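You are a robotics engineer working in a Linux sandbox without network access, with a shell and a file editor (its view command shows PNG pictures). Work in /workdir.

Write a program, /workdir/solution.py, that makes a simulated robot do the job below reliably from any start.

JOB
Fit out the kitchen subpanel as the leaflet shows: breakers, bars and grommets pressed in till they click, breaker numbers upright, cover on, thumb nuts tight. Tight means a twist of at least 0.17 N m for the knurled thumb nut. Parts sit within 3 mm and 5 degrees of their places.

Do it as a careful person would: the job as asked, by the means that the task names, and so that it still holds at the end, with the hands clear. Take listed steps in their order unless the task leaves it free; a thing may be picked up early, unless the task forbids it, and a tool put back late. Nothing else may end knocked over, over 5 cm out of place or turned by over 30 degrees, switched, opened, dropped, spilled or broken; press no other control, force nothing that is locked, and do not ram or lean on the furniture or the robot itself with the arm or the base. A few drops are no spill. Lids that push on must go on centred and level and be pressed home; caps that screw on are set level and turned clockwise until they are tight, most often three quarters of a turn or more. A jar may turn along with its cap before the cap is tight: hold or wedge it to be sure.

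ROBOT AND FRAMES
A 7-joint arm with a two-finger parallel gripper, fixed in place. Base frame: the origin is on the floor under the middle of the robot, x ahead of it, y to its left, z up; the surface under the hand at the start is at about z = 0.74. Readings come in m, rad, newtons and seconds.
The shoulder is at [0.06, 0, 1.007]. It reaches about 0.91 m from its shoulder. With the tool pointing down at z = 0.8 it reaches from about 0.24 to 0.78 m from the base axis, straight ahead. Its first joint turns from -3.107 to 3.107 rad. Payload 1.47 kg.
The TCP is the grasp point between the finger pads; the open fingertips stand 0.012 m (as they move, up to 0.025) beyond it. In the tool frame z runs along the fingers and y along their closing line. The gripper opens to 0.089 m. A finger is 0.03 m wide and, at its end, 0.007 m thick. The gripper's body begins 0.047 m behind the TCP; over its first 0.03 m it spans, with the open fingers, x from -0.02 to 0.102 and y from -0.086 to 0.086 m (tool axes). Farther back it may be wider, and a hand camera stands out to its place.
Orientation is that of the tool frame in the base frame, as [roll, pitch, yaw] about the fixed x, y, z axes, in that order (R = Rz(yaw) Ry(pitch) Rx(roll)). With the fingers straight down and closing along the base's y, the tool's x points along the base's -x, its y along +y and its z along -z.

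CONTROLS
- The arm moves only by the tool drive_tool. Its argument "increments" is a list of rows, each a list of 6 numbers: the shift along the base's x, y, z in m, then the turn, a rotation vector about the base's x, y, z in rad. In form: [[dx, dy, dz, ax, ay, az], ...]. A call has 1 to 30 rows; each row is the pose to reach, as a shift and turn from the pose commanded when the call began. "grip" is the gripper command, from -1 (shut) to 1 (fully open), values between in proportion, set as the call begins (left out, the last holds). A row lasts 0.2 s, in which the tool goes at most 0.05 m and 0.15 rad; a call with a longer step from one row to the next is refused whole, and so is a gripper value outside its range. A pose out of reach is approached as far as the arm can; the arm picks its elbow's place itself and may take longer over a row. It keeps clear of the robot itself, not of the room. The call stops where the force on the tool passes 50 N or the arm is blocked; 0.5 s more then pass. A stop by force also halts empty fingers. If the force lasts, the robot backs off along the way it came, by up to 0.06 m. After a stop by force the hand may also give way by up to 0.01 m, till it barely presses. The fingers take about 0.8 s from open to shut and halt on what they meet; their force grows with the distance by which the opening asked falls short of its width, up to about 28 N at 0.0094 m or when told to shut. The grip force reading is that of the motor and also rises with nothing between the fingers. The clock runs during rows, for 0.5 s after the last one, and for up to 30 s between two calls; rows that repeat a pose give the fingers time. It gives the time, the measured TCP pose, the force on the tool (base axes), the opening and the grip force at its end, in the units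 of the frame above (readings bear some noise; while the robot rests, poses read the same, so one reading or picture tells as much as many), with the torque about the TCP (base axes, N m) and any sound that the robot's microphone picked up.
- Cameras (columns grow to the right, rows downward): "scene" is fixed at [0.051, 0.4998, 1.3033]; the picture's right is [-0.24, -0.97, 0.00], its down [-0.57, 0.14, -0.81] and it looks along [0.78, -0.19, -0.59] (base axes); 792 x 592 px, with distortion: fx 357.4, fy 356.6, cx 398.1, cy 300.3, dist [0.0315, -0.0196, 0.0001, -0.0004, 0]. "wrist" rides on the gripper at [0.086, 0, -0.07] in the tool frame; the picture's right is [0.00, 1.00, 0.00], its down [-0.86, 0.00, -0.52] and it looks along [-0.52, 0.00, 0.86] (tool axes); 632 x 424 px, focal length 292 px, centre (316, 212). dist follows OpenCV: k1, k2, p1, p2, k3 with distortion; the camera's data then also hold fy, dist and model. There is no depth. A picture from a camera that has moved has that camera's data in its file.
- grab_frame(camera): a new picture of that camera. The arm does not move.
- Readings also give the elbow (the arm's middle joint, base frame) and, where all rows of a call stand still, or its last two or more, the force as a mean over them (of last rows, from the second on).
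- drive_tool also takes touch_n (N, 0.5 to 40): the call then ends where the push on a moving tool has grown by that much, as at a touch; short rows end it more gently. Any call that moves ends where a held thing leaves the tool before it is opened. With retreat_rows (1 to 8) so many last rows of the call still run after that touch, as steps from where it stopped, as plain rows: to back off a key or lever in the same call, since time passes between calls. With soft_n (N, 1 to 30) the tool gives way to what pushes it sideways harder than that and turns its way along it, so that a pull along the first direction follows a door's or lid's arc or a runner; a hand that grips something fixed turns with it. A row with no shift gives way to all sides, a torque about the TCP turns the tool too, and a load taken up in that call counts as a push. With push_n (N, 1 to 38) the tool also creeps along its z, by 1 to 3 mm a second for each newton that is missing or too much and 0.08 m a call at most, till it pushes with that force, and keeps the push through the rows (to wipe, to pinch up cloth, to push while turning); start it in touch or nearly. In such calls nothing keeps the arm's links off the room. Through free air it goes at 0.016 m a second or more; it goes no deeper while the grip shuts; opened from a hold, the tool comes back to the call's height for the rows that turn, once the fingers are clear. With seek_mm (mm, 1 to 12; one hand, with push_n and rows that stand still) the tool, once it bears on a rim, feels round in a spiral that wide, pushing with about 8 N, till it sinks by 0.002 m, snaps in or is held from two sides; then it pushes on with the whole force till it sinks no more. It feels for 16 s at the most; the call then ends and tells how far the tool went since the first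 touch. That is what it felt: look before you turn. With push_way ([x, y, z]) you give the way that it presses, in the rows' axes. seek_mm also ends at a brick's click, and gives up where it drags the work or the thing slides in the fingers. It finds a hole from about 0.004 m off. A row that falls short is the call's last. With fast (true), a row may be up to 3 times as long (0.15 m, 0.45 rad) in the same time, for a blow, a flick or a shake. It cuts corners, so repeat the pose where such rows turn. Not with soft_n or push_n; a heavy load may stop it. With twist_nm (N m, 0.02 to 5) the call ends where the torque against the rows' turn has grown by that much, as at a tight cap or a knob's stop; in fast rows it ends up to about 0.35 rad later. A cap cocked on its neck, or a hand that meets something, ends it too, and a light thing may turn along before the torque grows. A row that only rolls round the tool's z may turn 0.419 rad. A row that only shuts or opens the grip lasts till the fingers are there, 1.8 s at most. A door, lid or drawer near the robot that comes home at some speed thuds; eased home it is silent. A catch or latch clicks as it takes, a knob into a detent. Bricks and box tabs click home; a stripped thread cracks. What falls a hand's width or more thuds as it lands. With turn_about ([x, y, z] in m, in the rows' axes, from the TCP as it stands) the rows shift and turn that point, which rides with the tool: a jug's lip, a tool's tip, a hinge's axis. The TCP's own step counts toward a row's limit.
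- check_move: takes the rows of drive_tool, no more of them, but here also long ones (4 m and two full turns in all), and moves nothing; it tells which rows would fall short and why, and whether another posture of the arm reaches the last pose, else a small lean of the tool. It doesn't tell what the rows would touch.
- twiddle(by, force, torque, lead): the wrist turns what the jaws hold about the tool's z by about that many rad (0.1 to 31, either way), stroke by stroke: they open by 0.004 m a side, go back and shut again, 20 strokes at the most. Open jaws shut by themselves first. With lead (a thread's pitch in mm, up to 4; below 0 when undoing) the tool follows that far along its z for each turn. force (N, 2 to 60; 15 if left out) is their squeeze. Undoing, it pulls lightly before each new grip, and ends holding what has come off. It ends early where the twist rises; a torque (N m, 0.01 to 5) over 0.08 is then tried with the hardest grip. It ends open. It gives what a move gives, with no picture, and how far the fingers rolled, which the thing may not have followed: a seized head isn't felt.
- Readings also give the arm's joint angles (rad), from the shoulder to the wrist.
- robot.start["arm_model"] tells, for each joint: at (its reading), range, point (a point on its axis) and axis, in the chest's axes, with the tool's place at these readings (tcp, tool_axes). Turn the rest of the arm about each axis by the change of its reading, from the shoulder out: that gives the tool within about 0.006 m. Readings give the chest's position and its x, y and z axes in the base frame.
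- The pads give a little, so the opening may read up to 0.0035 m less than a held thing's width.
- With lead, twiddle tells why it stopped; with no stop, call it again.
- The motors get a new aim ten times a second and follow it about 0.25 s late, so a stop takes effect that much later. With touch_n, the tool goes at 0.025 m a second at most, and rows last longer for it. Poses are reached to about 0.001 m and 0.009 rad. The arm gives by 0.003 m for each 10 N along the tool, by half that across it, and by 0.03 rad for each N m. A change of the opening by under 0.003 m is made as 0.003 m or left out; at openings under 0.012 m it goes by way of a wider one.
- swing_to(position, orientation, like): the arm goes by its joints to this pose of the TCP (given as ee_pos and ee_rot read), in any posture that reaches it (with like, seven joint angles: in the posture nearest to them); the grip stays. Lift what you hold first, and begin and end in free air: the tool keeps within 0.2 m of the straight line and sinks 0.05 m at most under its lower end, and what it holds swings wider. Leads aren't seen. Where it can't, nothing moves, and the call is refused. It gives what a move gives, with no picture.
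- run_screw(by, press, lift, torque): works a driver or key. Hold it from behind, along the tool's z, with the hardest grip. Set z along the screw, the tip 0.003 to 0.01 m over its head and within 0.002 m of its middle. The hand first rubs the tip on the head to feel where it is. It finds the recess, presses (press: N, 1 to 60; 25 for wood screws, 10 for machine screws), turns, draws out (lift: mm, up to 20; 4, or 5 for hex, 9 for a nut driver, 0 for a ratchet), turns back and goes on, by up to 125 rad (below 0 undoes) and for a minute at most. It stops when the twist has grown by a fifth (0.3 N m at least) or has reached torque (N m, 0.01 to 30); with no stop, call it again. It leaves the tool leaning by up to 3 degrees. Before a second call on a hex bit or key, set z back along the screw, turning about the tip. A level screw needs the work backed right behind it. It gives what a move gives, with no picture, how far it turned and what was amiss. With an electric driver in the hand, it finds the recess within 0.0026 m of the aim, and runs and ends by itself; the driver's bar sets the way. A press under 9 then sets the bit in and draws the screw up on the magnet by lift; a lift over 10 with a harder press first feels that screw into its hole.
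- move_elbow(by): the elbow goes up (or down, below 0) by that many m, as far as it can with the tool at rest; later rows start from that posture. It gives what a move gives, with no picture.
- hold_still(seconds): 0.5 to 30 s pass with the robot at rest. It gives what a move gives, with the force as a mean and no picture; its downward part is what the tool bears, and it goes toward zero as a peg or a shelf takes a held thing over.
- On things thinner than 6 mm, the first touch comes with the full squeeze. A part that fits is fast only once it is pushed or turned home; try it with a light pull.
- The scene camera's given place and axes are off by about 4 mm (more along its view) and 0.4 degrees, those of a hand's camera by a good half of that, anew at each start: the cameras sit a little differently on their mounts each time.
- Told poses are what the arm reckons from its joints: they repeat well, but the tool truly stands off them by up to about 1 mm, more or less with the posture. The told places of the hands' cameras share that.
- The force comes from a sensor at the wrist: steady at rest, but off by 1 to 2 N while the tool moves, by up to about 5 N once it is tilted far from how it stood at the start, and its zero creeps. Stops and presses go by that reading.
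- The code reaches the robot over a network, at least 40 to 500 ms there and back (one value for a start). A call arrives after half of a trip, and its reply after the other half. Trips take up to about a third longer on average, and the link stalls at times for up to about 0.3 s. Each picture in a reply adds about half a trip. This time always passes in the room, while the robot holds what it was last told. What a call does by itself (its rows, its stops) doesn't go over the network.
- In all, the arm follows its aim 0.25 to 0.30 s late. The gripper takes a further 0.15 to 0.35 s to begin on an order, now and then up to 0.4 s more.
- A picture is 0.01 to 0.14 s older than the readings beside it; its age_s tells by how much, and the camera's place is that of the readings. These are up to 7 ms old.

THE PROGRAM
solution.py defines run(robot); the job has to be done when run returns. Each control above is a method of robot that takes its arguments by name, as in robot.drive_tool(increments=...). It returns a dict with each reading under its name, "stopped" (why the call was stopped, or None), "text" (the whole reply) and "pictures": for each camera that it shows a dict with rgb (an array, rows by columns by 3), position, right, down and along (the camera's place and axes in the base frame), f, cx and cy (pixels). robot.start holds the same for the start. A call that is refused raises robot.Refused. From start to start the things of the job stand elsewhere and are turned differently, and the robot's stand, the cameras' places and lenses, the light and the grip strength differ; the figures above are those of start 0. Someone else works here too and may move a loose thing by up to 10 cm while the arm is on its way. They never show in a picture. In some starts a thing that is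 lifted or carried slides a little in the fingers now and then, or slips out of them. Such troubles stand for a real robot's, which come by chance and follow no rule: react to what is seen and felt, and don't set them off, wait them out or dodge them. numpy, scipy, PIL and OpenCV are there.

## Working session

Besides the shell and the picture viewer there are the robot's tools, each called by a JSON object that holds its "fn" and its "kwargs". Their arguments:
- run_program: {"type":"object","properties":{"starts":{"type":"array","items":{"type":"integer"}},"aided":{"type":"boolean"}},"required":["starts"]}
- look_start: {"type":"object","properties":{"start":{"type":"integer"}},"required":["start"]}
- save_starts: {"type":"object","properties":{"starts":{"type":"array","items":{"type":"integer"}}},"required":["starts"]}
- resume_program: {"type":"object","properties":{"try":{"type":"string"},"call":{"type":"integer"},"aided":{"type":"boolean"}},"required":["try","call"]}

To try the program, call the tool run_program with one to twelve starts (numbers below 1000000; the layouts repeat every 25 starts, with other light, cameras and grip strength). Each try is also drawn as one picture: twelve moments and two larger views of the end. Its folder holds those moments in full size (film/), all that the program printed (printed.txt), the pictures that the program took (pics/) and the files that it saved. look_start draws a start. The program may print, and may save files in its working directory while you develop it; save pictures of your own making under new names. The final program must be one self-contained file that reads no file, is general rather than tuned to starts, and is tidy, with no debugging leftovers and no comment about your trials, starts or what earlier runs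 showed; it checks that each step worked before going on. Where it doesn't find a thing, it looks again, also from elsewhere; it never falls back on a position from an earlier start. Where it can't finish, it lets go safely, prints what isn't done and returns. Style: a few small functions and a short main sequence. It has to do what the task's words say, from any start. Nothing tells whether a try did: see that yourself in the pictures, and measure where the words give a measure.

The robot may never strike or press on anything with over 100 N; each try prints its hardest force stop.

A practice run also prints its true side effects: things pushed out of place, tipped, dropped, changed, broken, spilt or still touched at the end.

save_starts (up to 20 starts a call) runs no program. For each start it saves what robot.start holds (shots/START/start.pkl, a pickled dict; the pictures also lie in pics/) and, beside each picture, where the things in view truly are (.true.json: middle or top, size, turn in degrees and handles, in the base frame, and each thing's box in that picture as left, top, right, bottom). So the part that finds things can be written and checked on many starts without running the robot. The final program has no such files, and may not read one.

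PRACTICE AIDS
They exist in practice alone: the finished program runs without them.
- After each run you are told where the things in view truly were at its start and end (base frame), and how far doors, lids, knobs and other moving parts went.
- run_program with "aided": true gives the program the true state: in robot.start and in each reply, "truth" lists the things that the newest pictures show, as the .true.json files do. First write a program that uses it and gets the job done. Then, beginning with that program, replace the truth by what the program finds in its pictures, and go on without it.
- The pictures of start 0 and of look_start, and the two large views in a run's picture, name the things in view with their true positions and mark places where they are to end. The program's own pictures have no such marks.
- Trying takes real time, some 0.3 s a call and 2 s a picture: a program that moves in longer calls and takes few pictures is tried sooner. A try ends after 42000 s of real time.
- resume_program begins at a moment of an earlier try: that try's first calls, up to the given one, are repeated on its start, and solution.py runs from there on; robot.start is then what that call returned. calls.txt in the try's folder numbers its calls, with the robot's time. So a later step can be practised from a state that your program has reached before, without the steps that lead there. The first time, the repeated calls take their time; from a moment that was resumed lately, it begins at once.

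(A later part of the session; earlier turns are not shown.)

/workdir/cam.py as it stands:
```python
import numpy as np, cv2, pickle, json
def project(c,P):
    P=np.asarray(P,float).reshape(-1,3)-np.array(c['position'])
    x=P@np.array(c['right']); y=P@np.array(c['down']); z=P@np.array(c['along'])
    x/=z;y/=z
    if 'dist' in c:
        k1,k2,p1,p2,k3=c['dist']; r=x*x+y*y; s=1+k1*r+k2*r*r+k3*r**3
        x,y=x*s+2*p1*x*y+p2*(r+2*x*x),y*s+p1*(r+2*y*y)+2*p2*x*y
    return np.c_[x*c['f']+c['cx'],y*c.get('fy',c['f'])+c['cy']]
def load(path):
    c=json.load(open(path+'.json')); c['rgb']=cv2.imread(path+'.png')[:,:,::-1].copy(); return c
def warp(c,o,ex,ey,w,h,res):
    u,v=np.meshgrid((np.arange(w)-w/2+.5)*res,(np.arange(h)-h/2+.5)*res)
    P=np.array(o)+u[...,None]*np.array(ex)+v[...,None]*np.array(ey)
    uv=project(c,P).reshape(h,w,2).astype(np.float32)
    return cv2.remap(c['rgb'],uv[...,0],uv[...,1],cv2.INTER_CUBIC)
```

View /workdir/v/a.png

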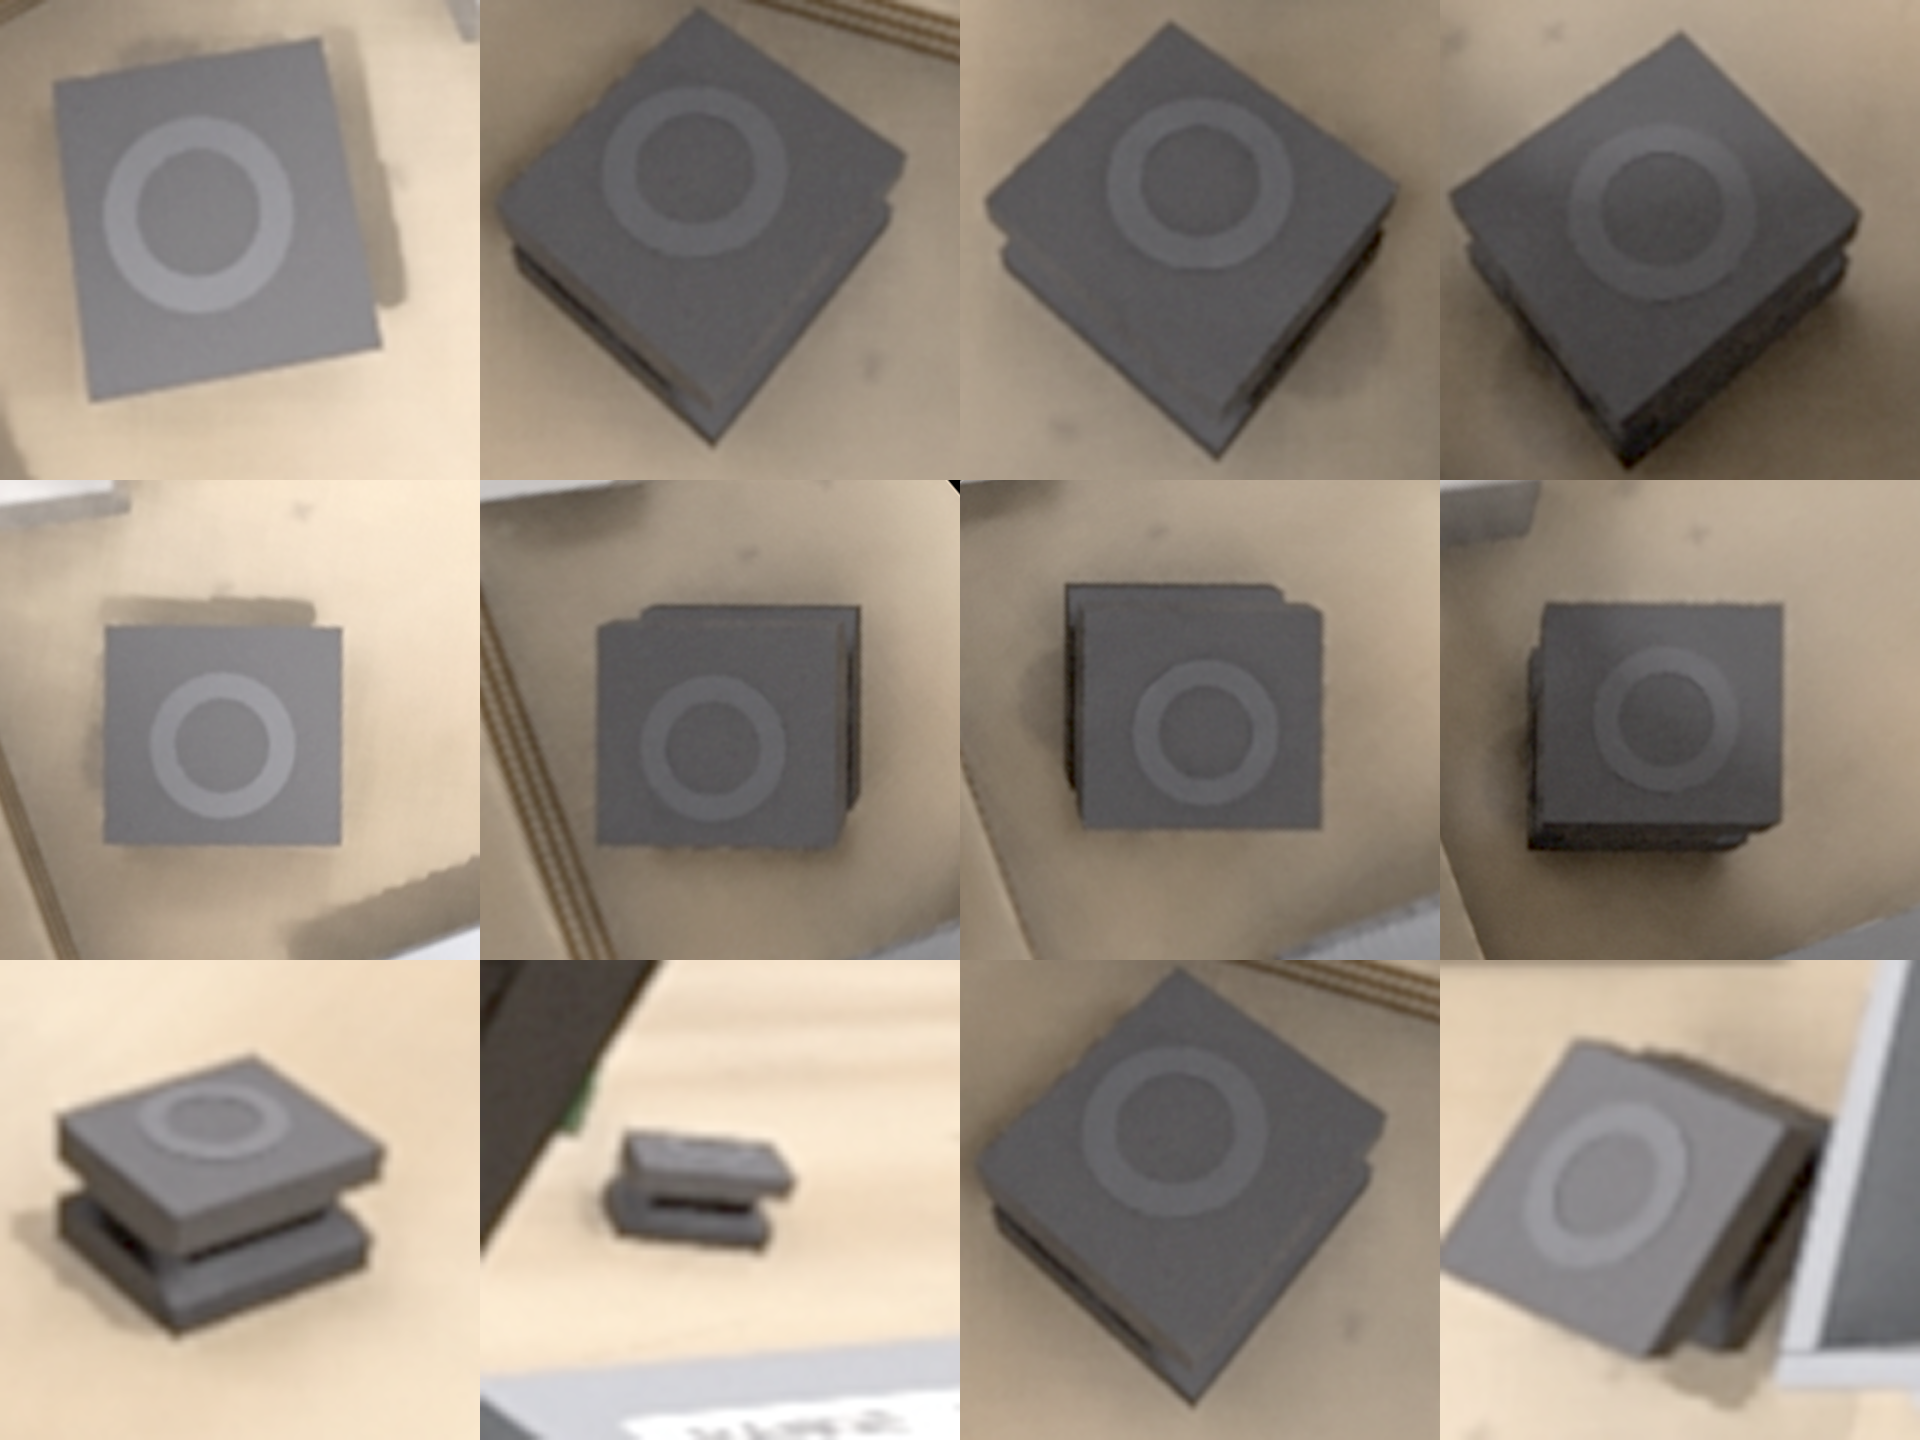

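```bash
cd /workdir; cat > tri.py <<'E'
from cam import *
import glob
f=sorted(glob.glob('runs/007_start0/pics/*wrist.png'))[1:]
C=[load(x[:-4]) for x in f]
def ray(c,u):
    d=np.array(c['right'])*(u[0]-c['cx'])/c['f']+np.array(c['down'])*(u[1]-c['cy'])/c['f']+np.array(c['along'])
    return d/np.linalg.norm(d)
def tri(obs):
    A=np.zeros((3,3));b=np.zeros(3)
    for c,u in obs:
        d=ray(c,u);M=np.eye(3)-np.outer(d,d);A+=M;b+=M@np.array(c['position'])
    return np.linalg.solve(A,b)
def grid(im,res,step=.01,o=(0,0)):
    im=np.ascontiguousarray(im[:,:,::-1]); h,w=im.shape[:2]; ov=im.copy()
    for k in range(-40,41):
        x=int(round(w/2-.5+(k*step-o[0])/res)); y=int(round(h/2-.5-(k*step-o[1])/res)); col=(0,255,255) if k%5==0 else (0,200,0)
        cv2.line(ov,(x,0),(x,h),col,1); cv2.line(ov,(0,y),(w,y),col,1)
    return cv2.addWeighted(im,.75,ov,.25,0)
def gam(c): c=dict(c); c['rgb']=(255*(c['rgb']/255.)**.6).astype(np.uint8); return c
E
python3 -c "
from tri import *
o=[]
for z in (.75,.756,.762,.768,.797,.803):
    ims=[warp(gam(C[i]),[.535,.16,z],[0,-1,0],[-1,0,0],600,480,.0005).astype(float) for i in range(8)]
    o.append(grid(np.median(ims,0).astype(np.uint8),.0005,.05))
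cv2.imwrite('v/a.png',np.vstack([np.hstack(o[:3]),np.hstack(o[3:])]))
"
```

```text
(no output)
```

View /workdir/v/a.png

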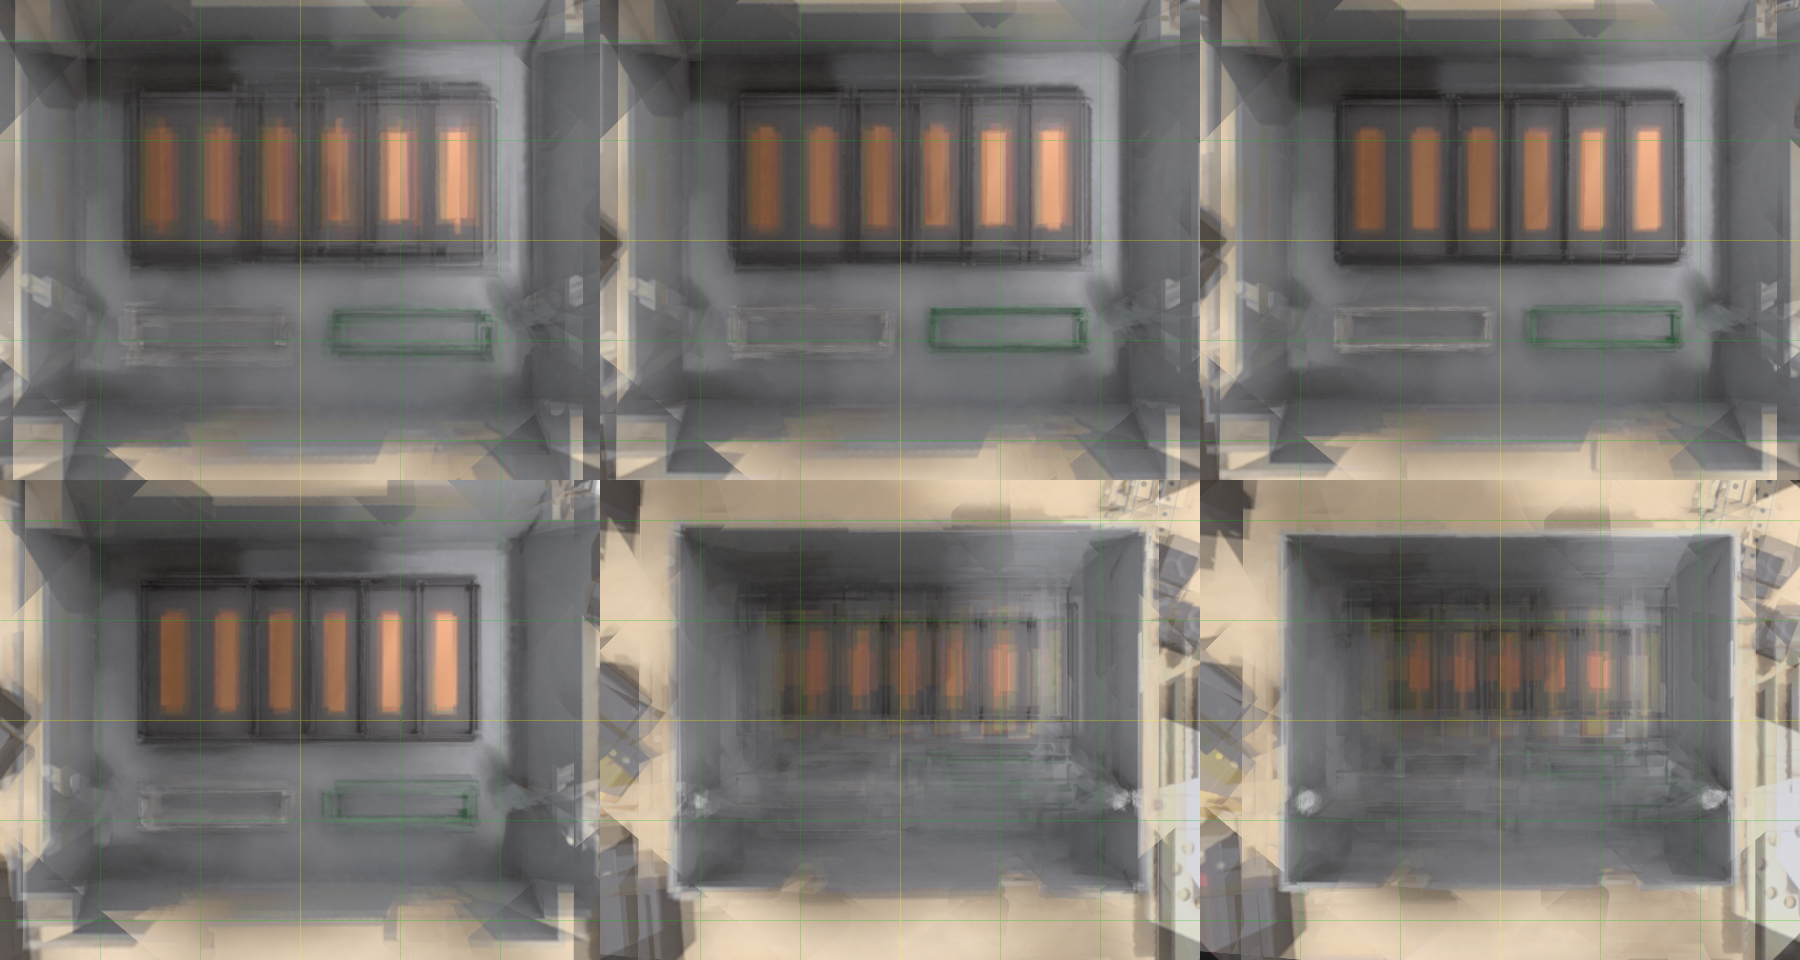

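```bash
cd /workdir; cat > meas.py <<'E'
"""offline measuring: free dimensions + hand-eye, edge based"""
from tri import *
from scipy.spatial.transform import Rotation as Rot
from scipy.optimize import least_squares
from scipy.ndimage import map_coordinates
def camRp(c,he):
    R=np.c_[c['right'],c['down'],c['along']]; R=Rot.from_matrix(R).as_matrix()
    return R@Rot.from_rotvec(he[3:]*1e-3).as_matrix(), np.array(c['position'])+R@he[:3]*1e-3
def proj(c,he,P):
    R,p=camRp(c,he); X=(P-p)@R; return X[:,:2]/X[:,2:]*c['f']+[c['cx']-.5,c['cy']-.5]
def cast(o,d,B):
    d=np.where(np.abs(d)<1e-9,1e-9,d)
    t0=(B[None,:,0]-o)/d[:,None]; t1=(B[None,:,1]-o)/d[:,None]
    near=np.minimum(t0,t1); tn=near.max(2); tn[tn>np.maximum(t0,t1).min(2)]=1e6
    k=tn.argmin(1); i=np.arange(len(d)); return tn[i,k],k,near[i,k].argmax(1)
def edges(B,step):
    out=[]
    for k,b in enumerate(B):
        for a in range(3):
            L=b[1,a]-b[0,a]
            if L<3: continue
            n=max(2,int(L/step))
            for i in (0,1):
                for j in (0,1):
                    for s in (np.arange(n)+.5)/n:
                        w=np.zeros(3); w[a]=s; w[(a+1)%3]=i; w[(a+2)%3]=j; out.append(np.r_[k,a,w])
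    return np.array(out)
def pts(B,E,circ):
    k=E[:,0].astype(int); P=B[k,0]+E[:,2:]*(B[k,1]-B[k,0]); T=np.eye(3)[E[:,1].astype(int)]
    a=np.arange(24)*np.pi/12
    for (c,ax,r) in circ:
        u,v=np.eye(3)[(ax+1)%3],np.eye(3)[(ax+2)%3]
        P=np.r_[P,np.array(c)+r*(np.outer(np.cos(a),u)+np.outer(np.sin(a),v))]; T=np.r_[T,np.outer(-np.sin(a),u)+np.outer(np.cos(a),v)]
    return P,T
def fmask():
    m=np.zeros((424,632),np.uint8)
    p=np.array([[0,424],[0,380],[60,380],[120,335],[172,258],[200,258],[208,312],[195,375],[165,424]])
    cv2.fillPoly(m,[p,np.c_[632-p[:,0],p[:,1]]],1); return m
FM=fmask()
def fit(jobs,par,free,he,freehe=True,rad=(6,4,3,2,1.5,1.5),step=4,draw=None,prior=1.):
    """jobs: (cam, model(par)->(boxes,colors,circles), pose(par)->(R,t))"""
    par=dict(par); he=np.array(he,float); x0=np.array([par[k] for k in free],float)
    for r in rad:
        obs=[]
        for c,model,pose in jobs:
            B,col,circ=model(par); B=np.array(B,float).reshape(-1,3,2).transpose(0,2,1); col=np.array(col); R,t=pose(par); E=edges(B,step)
            P,T=pts(B,E,circ); W=lambda P:(P@R.T+t)*1e-3
            u=proj(c,he,W(P)); tn=proj(c,he,W(P+T*.1))-u; tn/=np.linalg.norm(tn,axis=1)[:,None]; n=np.c_[-tn[:,1],tn[:,0]]
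            Rc,pc=camRp(c,he); o=R.T@(pc*1e3-t); z=((W(P)-pc)@Rc)[:,2]*1e3; h=[]
            for s in (-.3,.3):
                d=np.c_[(u+s*n-[c['cx']-.5,c['cy']-.5])/c['f'],np.ones(len(u))]@Rc.T@R; h.append(cast(o,d,B))
            diff=(col[h[0][1]]!=col[h[1][1]])|(h[0][2]!=h[1][2])|(np.abs(h[0][0]-h[1][0])>4); diff[len(E):]=True
            zm=np.minimum(h[0][0],h[1][0]); ok=diff&(zm>z-1.2)&(z>20)&(u>8).all(1)&(u<[624,416]).all(1)
            ok[ok]&=FM[u[ok,1].astype(int),u[ok,0].astype(int)]==0
            s=np.arange(-r-1,r+1.01,.25); im=c['rgb'].astype(np.float32)
            q=u[ok,None,None]+s[None,:,None,None]*n[ok,None,None]+np.array([-1.5,0,1.5])[None,None,:,None]*tn[ok,None,None]
            q=q.reshape(ok.sum(),-1,2).astype(np.float32)
            pr=cv2.remap(im,q[...,0],q[...,1],cv2.INTER_CUBIC).reshape(ok.sum(),len(s),3,3).mean(2)
            g=np.linalg.norm(pr[:,4:]-pr[:,:-4],axis=2); s=s[2:-2]
            pk=(g[:,1:-1]>=g[:,2:])&(g[:,1:-1]>=g[:,:-2]); sc=pk*g[:,1:-1]*np.exp(-.5*(s[1:-1]/r*1.5)**2); k=sc.argmax(1)+1; i=np.arange(len(k))
            off=s[k]+.125*(g[i,k-1]-g[i,k+1])/np.minimum(g[i,k-1]-2*g[i,k]+g[i,k+1],-1e-6); w=np.clip(sc.max(1)/25,0,1)*(sc.max(1)>5)
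            obs.append((c,model,pose,E,ok,u[ok]+off[:,None]*n[ok],n[ok],w))
        def res(x):
            p=dict(par); p.update(zip(free,x)); h=x[len(free):] if freehe else he; out=[]
            for c,model,pose,E,ok,u,n,w in obs:
                B,col,circ=model(p); B=np.array(B,float).reshape(-1,3,2).transpose(0,2,1); R,t=pose(p)
                out.append(((proj(c,h,(pts(B,E,circ)[0][ok]@R.T+t)*1e-3)-u)*n).sum(1)*w)
            return np.r_[np.concatenate(out),.05*prior*(x[:len(free)]-x0),.02*h]
        x=np.array([par[k] for k in free],float); x=np.r_[x,he] if freehe else x
        S=least_squares(res,x,loss='cauchy',f_scale=r/4,diff_step=None,max_nfev=12); par.update(zip(free,S.x))
        if freehe: he=S.x[len(free):]
    print('med',np.median(np.abs(S.fun)).round(3),{k:round(float(par[k]),2) for k in free},'he',he.round(2))
    if draw is not None:
        ims={}
        for c,model,pose,E,ok,u,n,w in obs:
            K=3; im=ims.setdefault(id(c),cv2.resize(gam(c)['rgb'][:,:,::-1],None,fx=K,fy=K,interpolation=cv2.INTER_CUBIC))
            B,col,circ=model(par); B=np.array(B,float).reshape(-1,3,2).transpose(0,2,1); R,t=pose(par)
            for v in proj(c,he,(pts(B,E,circ)[0][ok]@R.T+t)*1e-3): cv2.circle(im,tuple(np.round((v+.5)*K-.5).astype(int)),1,(0,255,0),-1)
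        draw+=list(ims.values())
    return par,he
def flat(x,y,z,a): return Rot.from_euler('z',a,degrees=True).as_matrix(),np.array([x,y,z])
E
cat > m1.py <<'E'
from meas import *
def box(p):
    g=lambda *k:[p[i] for i in k]
    X,Y,H,t,zb,zf=g('X','Y','H','t','zb','zf'); B=[];col=[]
    def add(c,*b): B.append(b); col.append(c)
    add(0,-p['bX'],p['bX'],-p['bY'],p['bY'],0,zb)
    add(1,-X,X,-Y,Y,zb,zf); add(1,-X,-X+t,-Y,Y,zf,H); add(1,X-t,X,-Y,Y,zf,H); add(1,-X,X,Y-t,Y,zf,H)
    nx,nw,nz=g('nx','nw','nz')
    add(1,-X,X,-Y,-Y+t,zf,nz)
    for a,b in ((-X,-nx-nw),(-nx+nw,nx-nw),(nx+nw,X)): add(1,a,b,-Y,-Y+t,nz,H)
    P,yc,zs,zr,L,tw,ox=g('P','yc','zs','zr','L','tw','ox')
    add(2,-ox,ox,yc-L-p['tl'],yc+L+p['tl'],zf,zs)
    for s in (-1,1):
        add(2,-ox,ox,*sorted([yc+s*L,yc+s*(L+p['tl'])]),zs,zr)
        add(2,*sorted([s*ox,s*p['ix']]),yc-L,yc+L,zs,zr)
    for i in (-1,0,1,2): add(2,i*P-tw,i*P+tw,yc-L,yc+L,zs,zr)
    for i in range(6): add(3,(i-2.5)*P-p['sw'],(i-2.5)*P+p['sw'],yc-p['sl'],yc+p['sl'],zs,zs+.2)
    fx,fy,fl,fw,ft,fz=g('fx','fy','fl','fw','ft','fz')
    for s in (-1,1):
        for k in (-1,1):
            add(4,s*fx-fl-ft,s*fx+fl+ft,*sorted([fy+k*fw,fy+k*(fw+ft)]),zf,fz)
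            add(4,*sorted([s*fx+k*fl,s*fx+k*(fl+ft)]),fy-fw,fy+fw,zf,fz)
    return B,col,[]
par=dict(x=539,y=155.5,z=740,a=-90,X=113,Y=88,H=63,t=3,zb=10,zf=13,bX=130,bY=105,nx=58,nw=11,nz=45,P=27.5,yc=26,zs=25,zr=31,L=38.5,tl=2,tw=1,ox=84,ix=82,sw=6,sl=25,fx=48,fy=-48,fl=36,fw=8,ft=2,fz=21)
pose=lambda p:flat(p['x'],p['y'],p['z'],p['a'])
if __name__=='__main__':
    jobs=[(c,box,pose) for c in C[:10]+[C[10],C[11],C[14],C[15],C[16]]]
    par,he=fit(jobs[:9],par,['x','y','a','H','zs','P','yc','X','Y'],np.zeros(6),step=10,rad=(6,4,2))
    d=[]; par,he=fit(jobs,par,[k for k in par if k!='z'],he,step=8,rad=(5,3,2,1.5),draw=d)
    pickle.dump((par,he),open('v/box.pkl','wb'))
    cv2.imwrite('v/a.png',np.vstack([d[1][50:1150,300:1700],d[9][450:1100,100:1500]]))
E
time python3 m1.py
```

```text
med 0.206 {'x': 538.8, 'y': 155.46, 'a': -88.78, 'H': 61.21, 'zs': 22.39, 'P': 27.63, 'yc': 26.06, 'X': 113.64, 'Y': 87.42} he [ -3.18  -0.43   2.03   0.88   3.97 -18.5 ]
med 0.196 {'x': 538.79, 'y': 155.42, 'a': -89.59, 'X': 113.93, 'Y': 87.72, 'H': 61.24, 't': 2.8, 'zb': 10.2, 'zf': 13.47, 'bX': 128.67, 'bY': 105.57, 'nx': 54.48, 'nw': 11.13, 'nz': 44.88, 'P': 27.77, 'yc': 26.23, 'zs': 21.83, 'zr': 28.58, 'L': 39.14, 'tl': 0.05, 'tw': 0.11, 'ox': 83.9, 'ix': 82.85, 'sw': 6.22, 'sl': 25.08, 'fx': 47.65, 'fy': -48.29, 'fl': 36.74, 'fw': 8.74, 'ft': 0.84, 'fz': 20.0} he [-1.96 -0.54  1.27  1.   -1.42 -5.15]
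real	0m13.418s
user	0m18.322s
sys	0m0.360s
```

View /workdir/v/a.png

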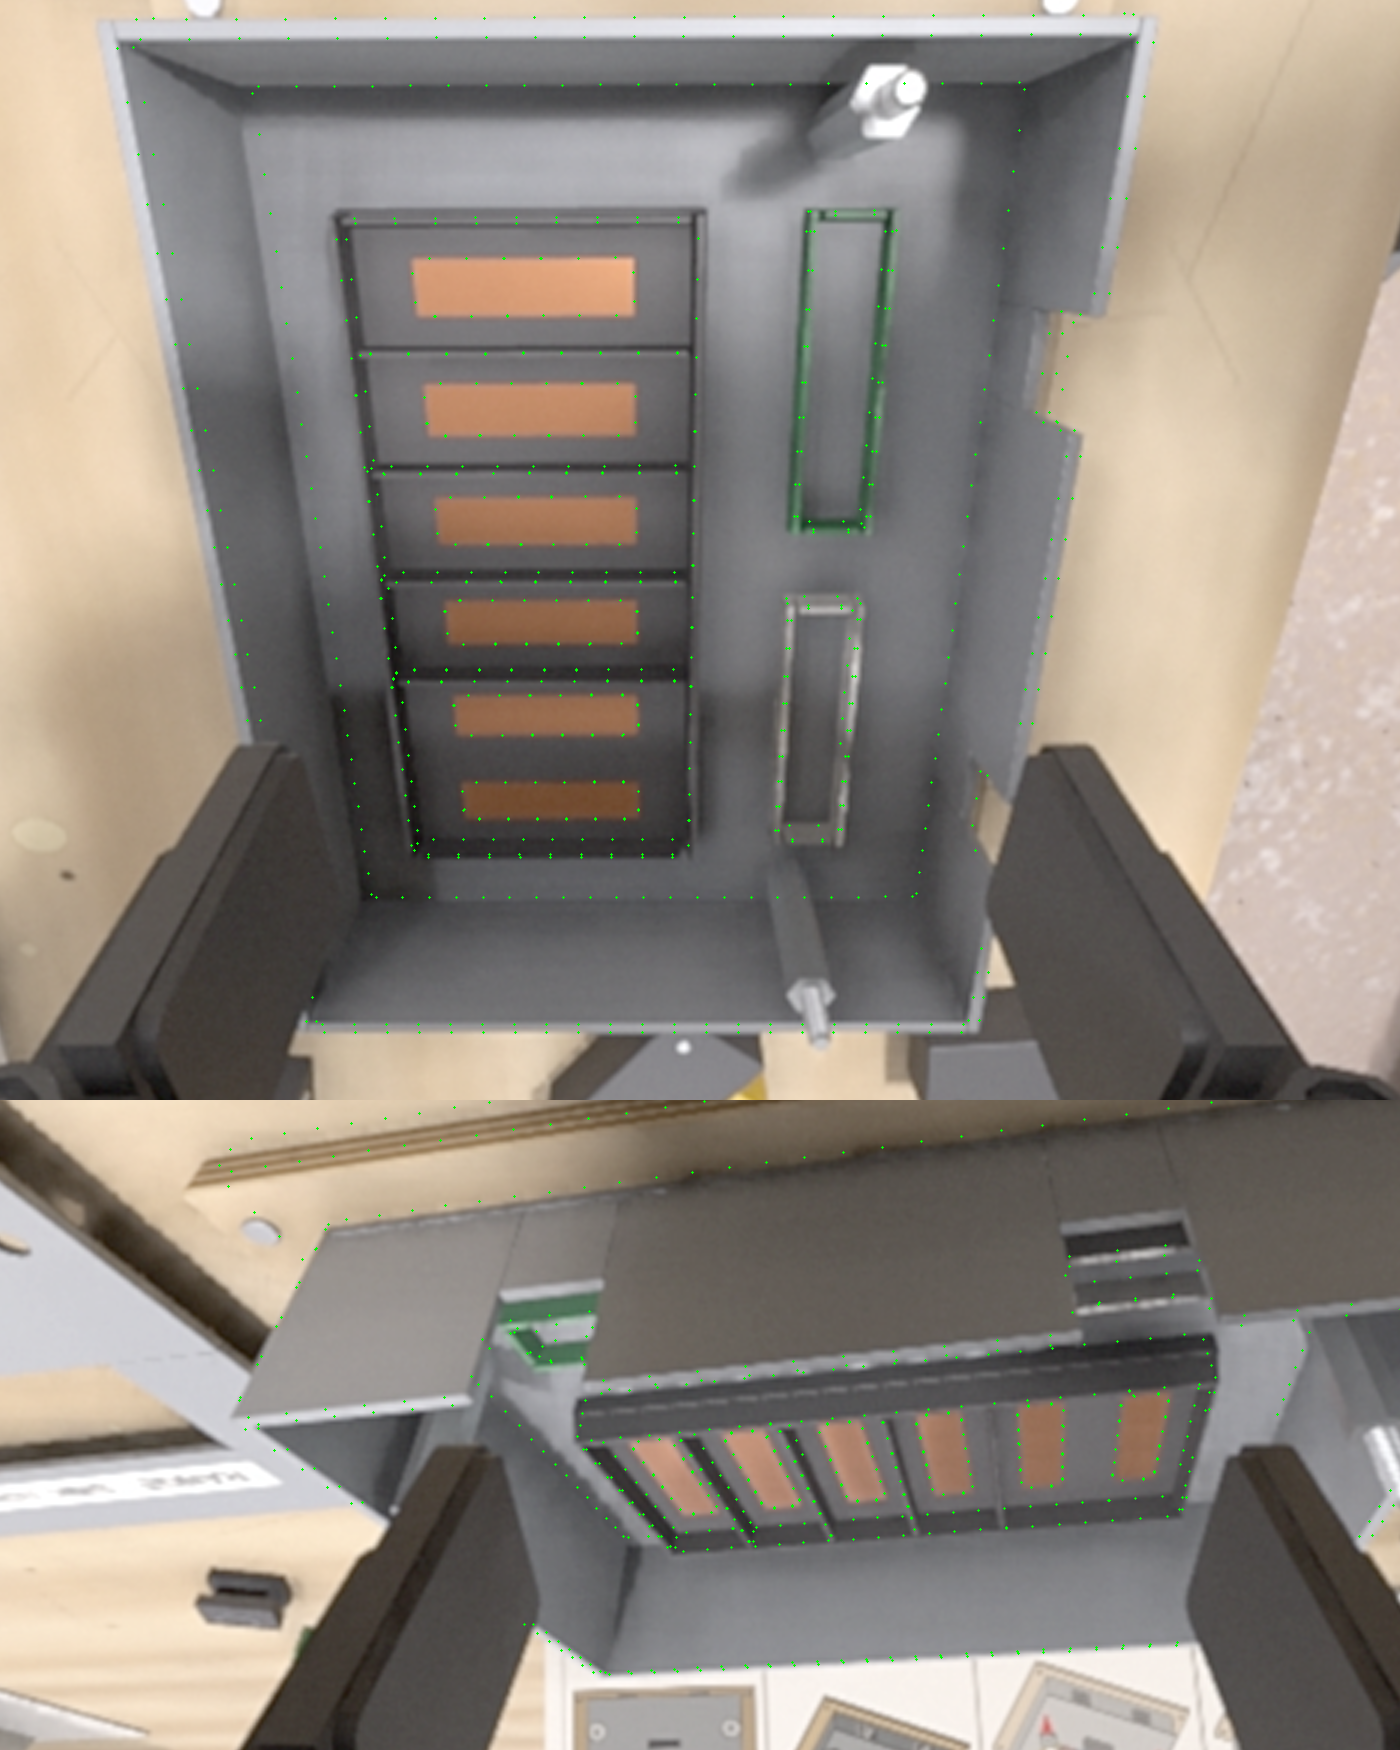

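```bash
cd /workdir; cat > m2.py <<'E'
from m1 import *
import meas
def strips(p):
    P,yc,zs=p['P'],p['yc'],p['zs']
    return [((i-2.5)*P-p['sw'],(i-2.5)*P+p['sw'],yc-p['sl'],yc+p['sl'],zs,zs+.01) for i in range(6)],list(range(6)),[]
par.update(zs=22,P=27.8)
if __name__=='__main__':
    jobs=[(c,strips,pose) for c in C[:10]]
    par,he=fit(jobs,par,['x','y','a','zs','P','sw','sl'],np.zeros(6),step=4,rad=(6,4,3,2,2))
    jobs=[(c,box,pose) for c in C[:10]]
    par.update(X=114,Y=88,H=61.5,zf=13.5,nx=55,bX=130,bY=103,zr=29,L=38.5,tl=2,ox=84.5,ix=82.5,fx=48,fy=-48,fz=20)
    d=[]; par,he=fit(jobs,par,[k for k in par if k not in('z','a','x','y')],he,freehe=False,step=5,rad=(3,1.5,1.2,1.2),draw=d,prior=4)
    pickle.dump((par,he),open('v/box.pkl','wb'))
    cv2.imwrite('v/a.png',np.vstack([d[1][50:750,300:1700],d[9][450:1100,100:1500]]))
E
time python3 m2.py
```

```text
med 0.096 {'x': 539.4, 'y': 155.28, 'a': -90.21, 'zs': 22.4, 'P': 28.15, 'sw': 6.31, 'sl': 25.41} he [-1.1   0.12 -2.13  3.65 -5.26  4.77]
med 0.109 {'X': 112.71, 'Y': 88.41, 'H': 61.89, 't': 0.02, 'zb': 9.23, 'zf': 13.89, 'bX': 129.34, 'bY': 103.5, 'nx': 55.35, 'nw': 10.73, 'nz': 46.09, 'P': 28.16, 'yc': 25.9, 'zs': 22.08, 'zr': 30.42, 'L': 39.28, 'tl': -0.12, 'tw': 0.79, 'ox': 83.76, 'ix': 83.8, 'sw': 6.32, 'sl': 25.44, 'fx': 47.42, 'fy': -48.45, 'fl': 37.45, 'fw': 9.21, 'ft': 0.0, 'fz': 21.88} he [-1.1   0.12 -2.13  3.65 -5.26  4.77]
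real	0m9.189s
user	0m14.008s
sys	0m0.253s
```

View /workdir/v/a.png

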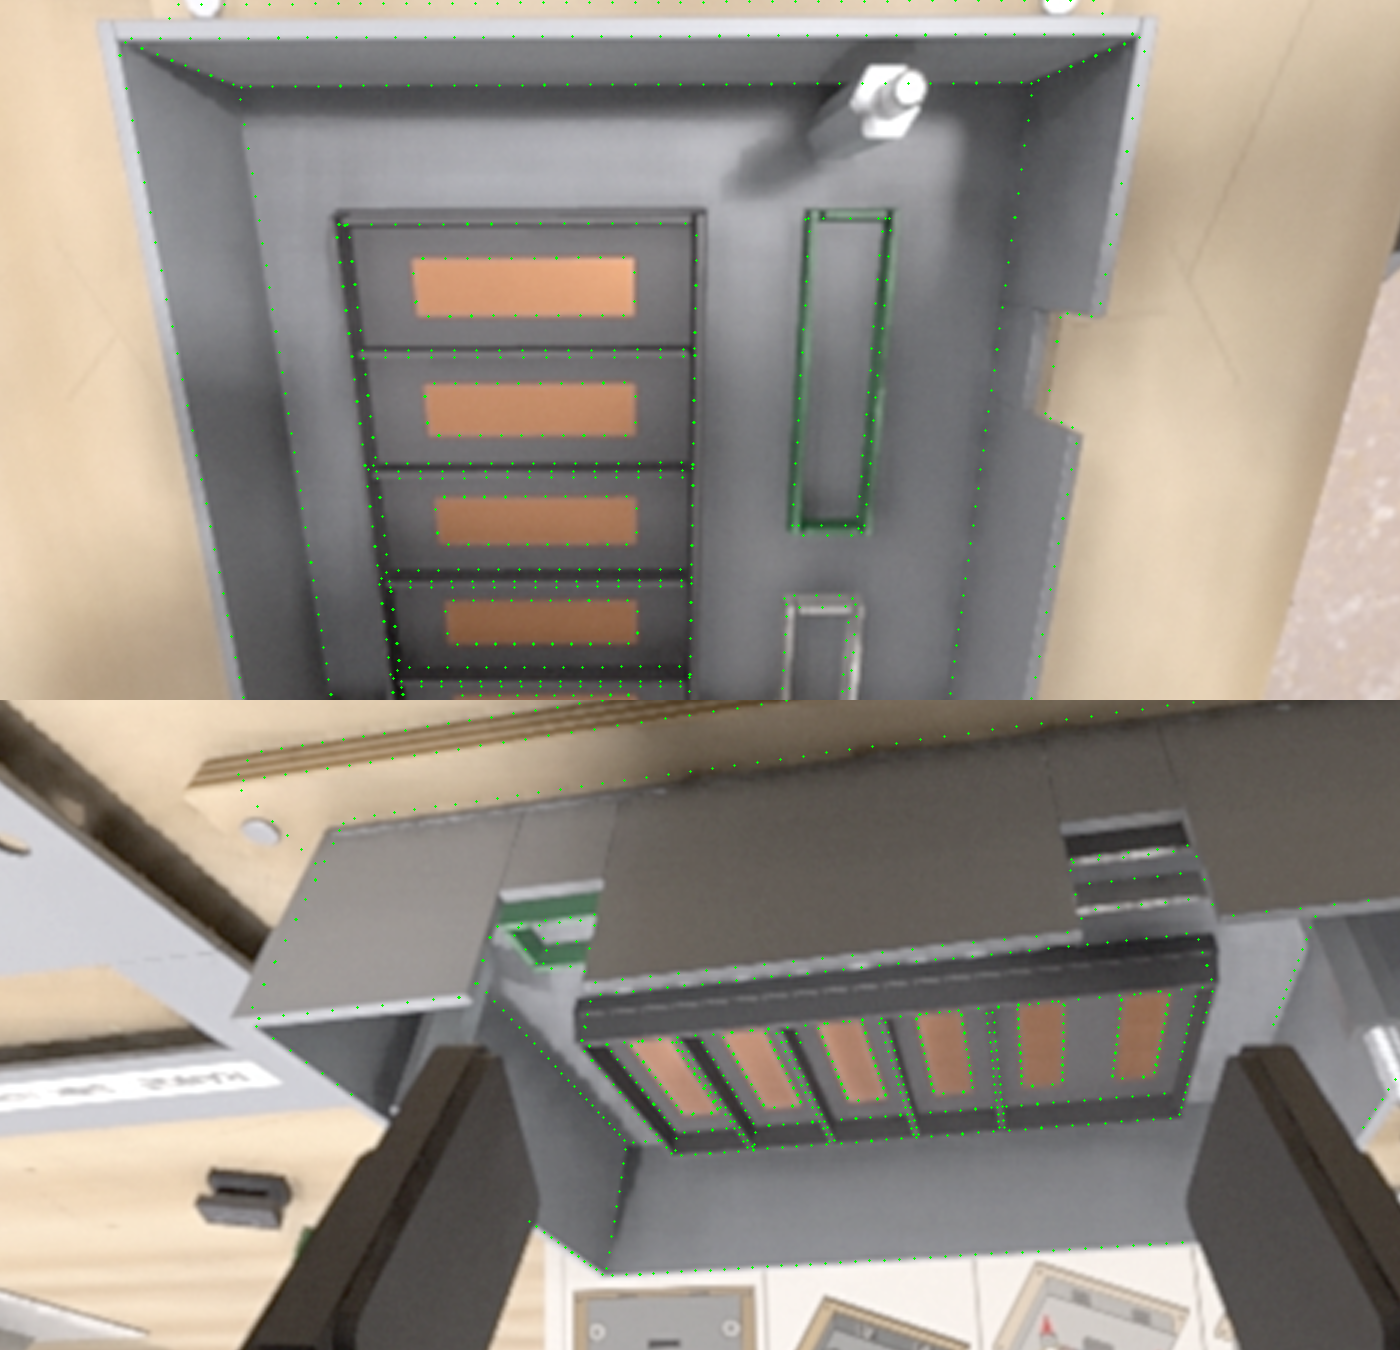

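```bash
cd /workdir; cat > m3.py <<'E'
from m2 import *
par.update(P=28,zs=22.3,x=539.4,y=155.3,a=-90.2)
par,he=fit([(c,strips,pose) for c in C[:10]],par,['x','y','a','zs','sw','sl'],np.array([-1.1,.1,-2.1,3.6,-5.2,4.7]),step=4,rad=(3,2,2))
par.update(X=115,Y=90.5,t=3,H=62,zf=14,nx=55,nw=11,nz=46,bX=135,bY=103,zb=10,zr=30,L=38.8,tl=2,ox=85,ix=83,tw=1,fx=48,fy=-48,fz=22,fl=36,fw=8,ft=2,px=103,py=-45,pz=62,pt=77,pr=3)
def box2(p):
    B,col,_=box(p); return B,col,[((s*p['px'],p['py'],p['pt']),2,p['pr']) for s in (-1,1)]
jobs=[(c,box2,pose) for c in C[:10]]
par,he=fit(jobs,par,['x','y','a','yc','H','zs','Y','X'],he,step=5,rad=(2,1.5,1.2),prior=4)
d=[]; par,he=fit(jobs,par,[k for k in par if k not in('z','P','pz','pr')],he,step=5,rad=(1.5,1.2,1.2),draw=d,prior=4)
pickle.dump((par,he),open('v/box.pkl','wb'))
cv2.imwrite('v/a.png',np.vstack([d[1][50:750,300:1700],d[9][450:1100,300:1700]]))
E
time python3 m3.py
```

```text
med 0.094 {'x': 539.25, 'y': 155.31, 'a': -90.16, 'zs': 22.34, 'sw': 6.28, 'sl': 25.28} he [-1.2  -0.04 -0.85  3.04 -4.81  3.91]
med 0.138 {'x': 538.65, 'y': 155.32, 'a': -90.01, 'yc': 26.44, 'H': 61.21, 'zs': 21.69, 'Y': 91.34, 'X': 114.78} he [-1.45 -0.87  0.13  0.11 -3.7   1.53]
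med 0.115 {'x': 538.83, 'y': 155.34, 'a': -90.02, 'X': 114.99, 'Y': 91.4, 'H': 61.56, 't': 2.95, 'zb': 9.36, 'zf': 14.96, 'bX': 134.28, 'bY': 102.89, 'nx': 55.25, 'nw': 11.06, 'nz': 46.06, 'yc': 26.33, 'zs': 22.07, 'zr': 30.2, 'L': 39.06, 'tl': 1.94, 'tw': 0.81, 'ox': 85.55, 'ix': 83.33, 'sw': 6.28, 'sl': 25.29, 'fx': 47.98, 'fy': -48.54, 'fl': 36.21, 'fw': 8.21, 'ft': 1.92, 'fz': 21.92, 'px': 103.07, 'py': -44.46, 'pt': 77.1} he [-1.48 -0.67 -0.66  0.5  -3.56  1.82]
real	0m13.825s
user	0m20.766s
sys	0m0.197s
```

View /workdir/v/a.png

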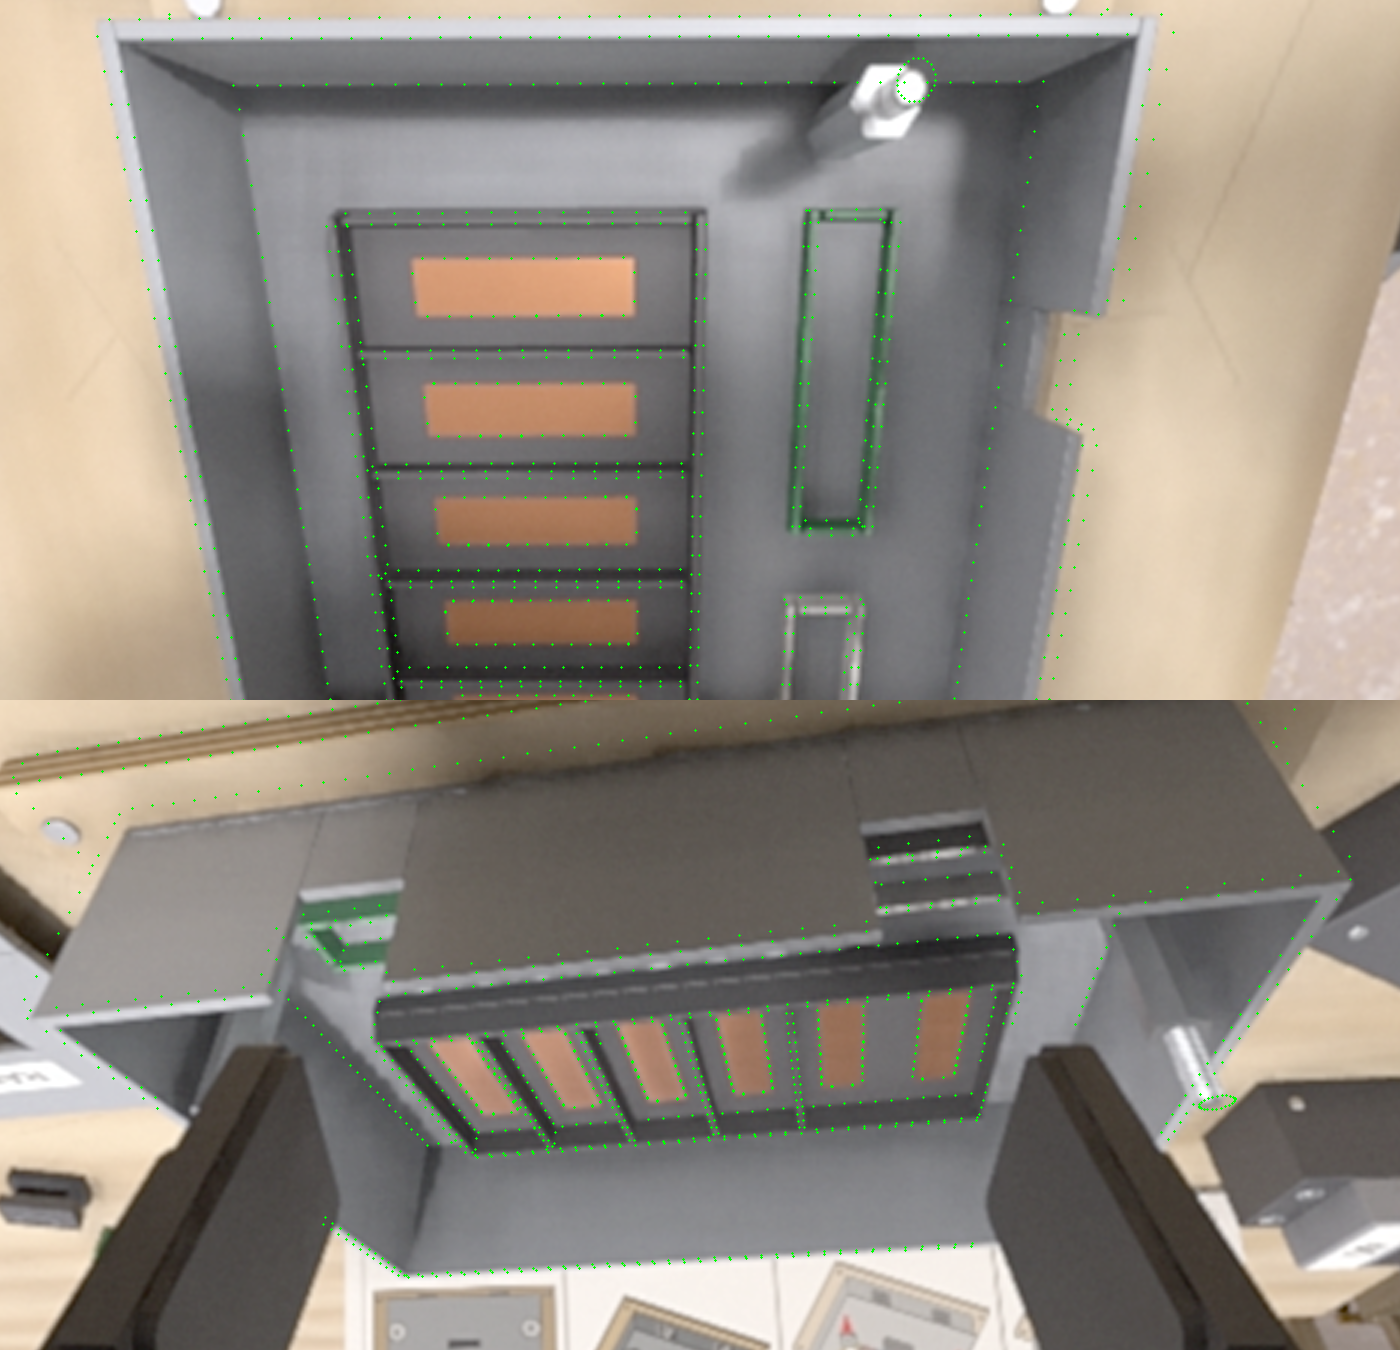

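```bash
cd /workdir; cat > m3.py <<'E'
from m2 import *
par.update(P=28,zs=22.2,x=540.1,y=155.3,a=-90.05,yc=25,sw=6.2,sl=25.2)
par.update(X=115,Y=90,t=3,H=62,zf=15,nx=55,nw=11,nz=46,bX=135,bY=106,zb=12,zr=30,L=39,tl=2,ox=85.3,ix=83.3,tw=.8,fx=48,fy=-50,fz=22,fl=36,fw=8,ft=2,px=102.5,py=-45.5,pz=62,pt=76,pr=2.3)
he=np.array([-1.3,-.3,-.7,1.5,-4,2.5])
def box2(p):
    B,col,_=box(p); return B,col,[((s*p['px'],p['py'],p['pt']),2,p['pr']) for s in (-1,1)]
jobs=[(c,box2,pose) for c in C[:10]]
par,he=fit(jobs,par,['x','y','a','yc','H','zs','Y','X'],he,step=5,rad=(1.5,1.2),prior=4)
d=[]; par,he=fit(jobs,par,[k for k in par if k not in('z','P','pz','pr')],he,step=5,rad=(1.5,1.2,1.2),draw=d,prior=4)
pickle.dump((par,he),open('v/box.pkl','wb'))
def fix(c):
    R,p=camRp(c,he); c=gam(c); c.update(position=p,right=R[:,0],down=R[:,1],along=R[:,2],cx=315.5,cy=211.5); return c
R,t=pose(par); W=lambda *v:(R@np.array(v)+t)*1e-3
o=[grid(warp(fix(C[9]),W(0,-90,30),R[:,0],[0,0,-1],1500,400,.0002),.0002,.01,(0,.03))]
o.append(grid(warp(fix(C[3]),W(0,-87,30),R[:,0],[0,0,-1],1500,400,.0002),.0002,.01,(0,.03)))
o.append(np.hstack([grid(warp(fix(C[i]),W(s*100,-45,z),R[:,0],-R[:,1],250,250,.0001),.0001,.005) for i,s,z in ((1,1,62),(1,1,76),(8,1,76),(5,-1,62),(5,-1,76),(4,-1,76))]))
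cv2.imwrite('v/a.png',np.vstack(o))
E
time python3 m3.py
```

```text
med 0.139 {'x': 540.32, 'y': 155.34, 'a': -90.03, 'yc': 24.85, 'H': 61.5, 'zs': 21.99, 'Y': 89.91, 'X': 114.96} he [-1.42 -0.71 -0.49  0.42 -3.82  1.8 ]
med 0.122 {'x': 540.3, 'y': 155.34, 'a': -90.06, 'X': 114.99, 'Y': 89.94, 'H': 61.61, 't': 2.94, 'zb': 12.1, 'zf': 15.0, 'bX': 134.86, 'bY': 106.54, 'nx': 55.0, 'nw': 11.27, 'nz': 45.38, 'yc': 24.86, 'zs': 22.13, 'zr': 30.25, 'L': 39.06, 'tl': 1.94, 'tw': 0.81, 'ox': 85.56, 'ix': 83.34, 'sw': 6.28, 'sl': 25.29, 'fx': 47.98, 'fy': -50.01, 'fl': 36.22, 'fw': 8.21, 'ft': 1.91, 'fz': 21.97, 'px': 102.06, 'py': -45.24, 'pt': 76.71} he [-1.39 -0.66 -0.72  0.47 -3.97  2.31]
real	0m11.960s
user	0m17.298s
sys	0m0.288s
```

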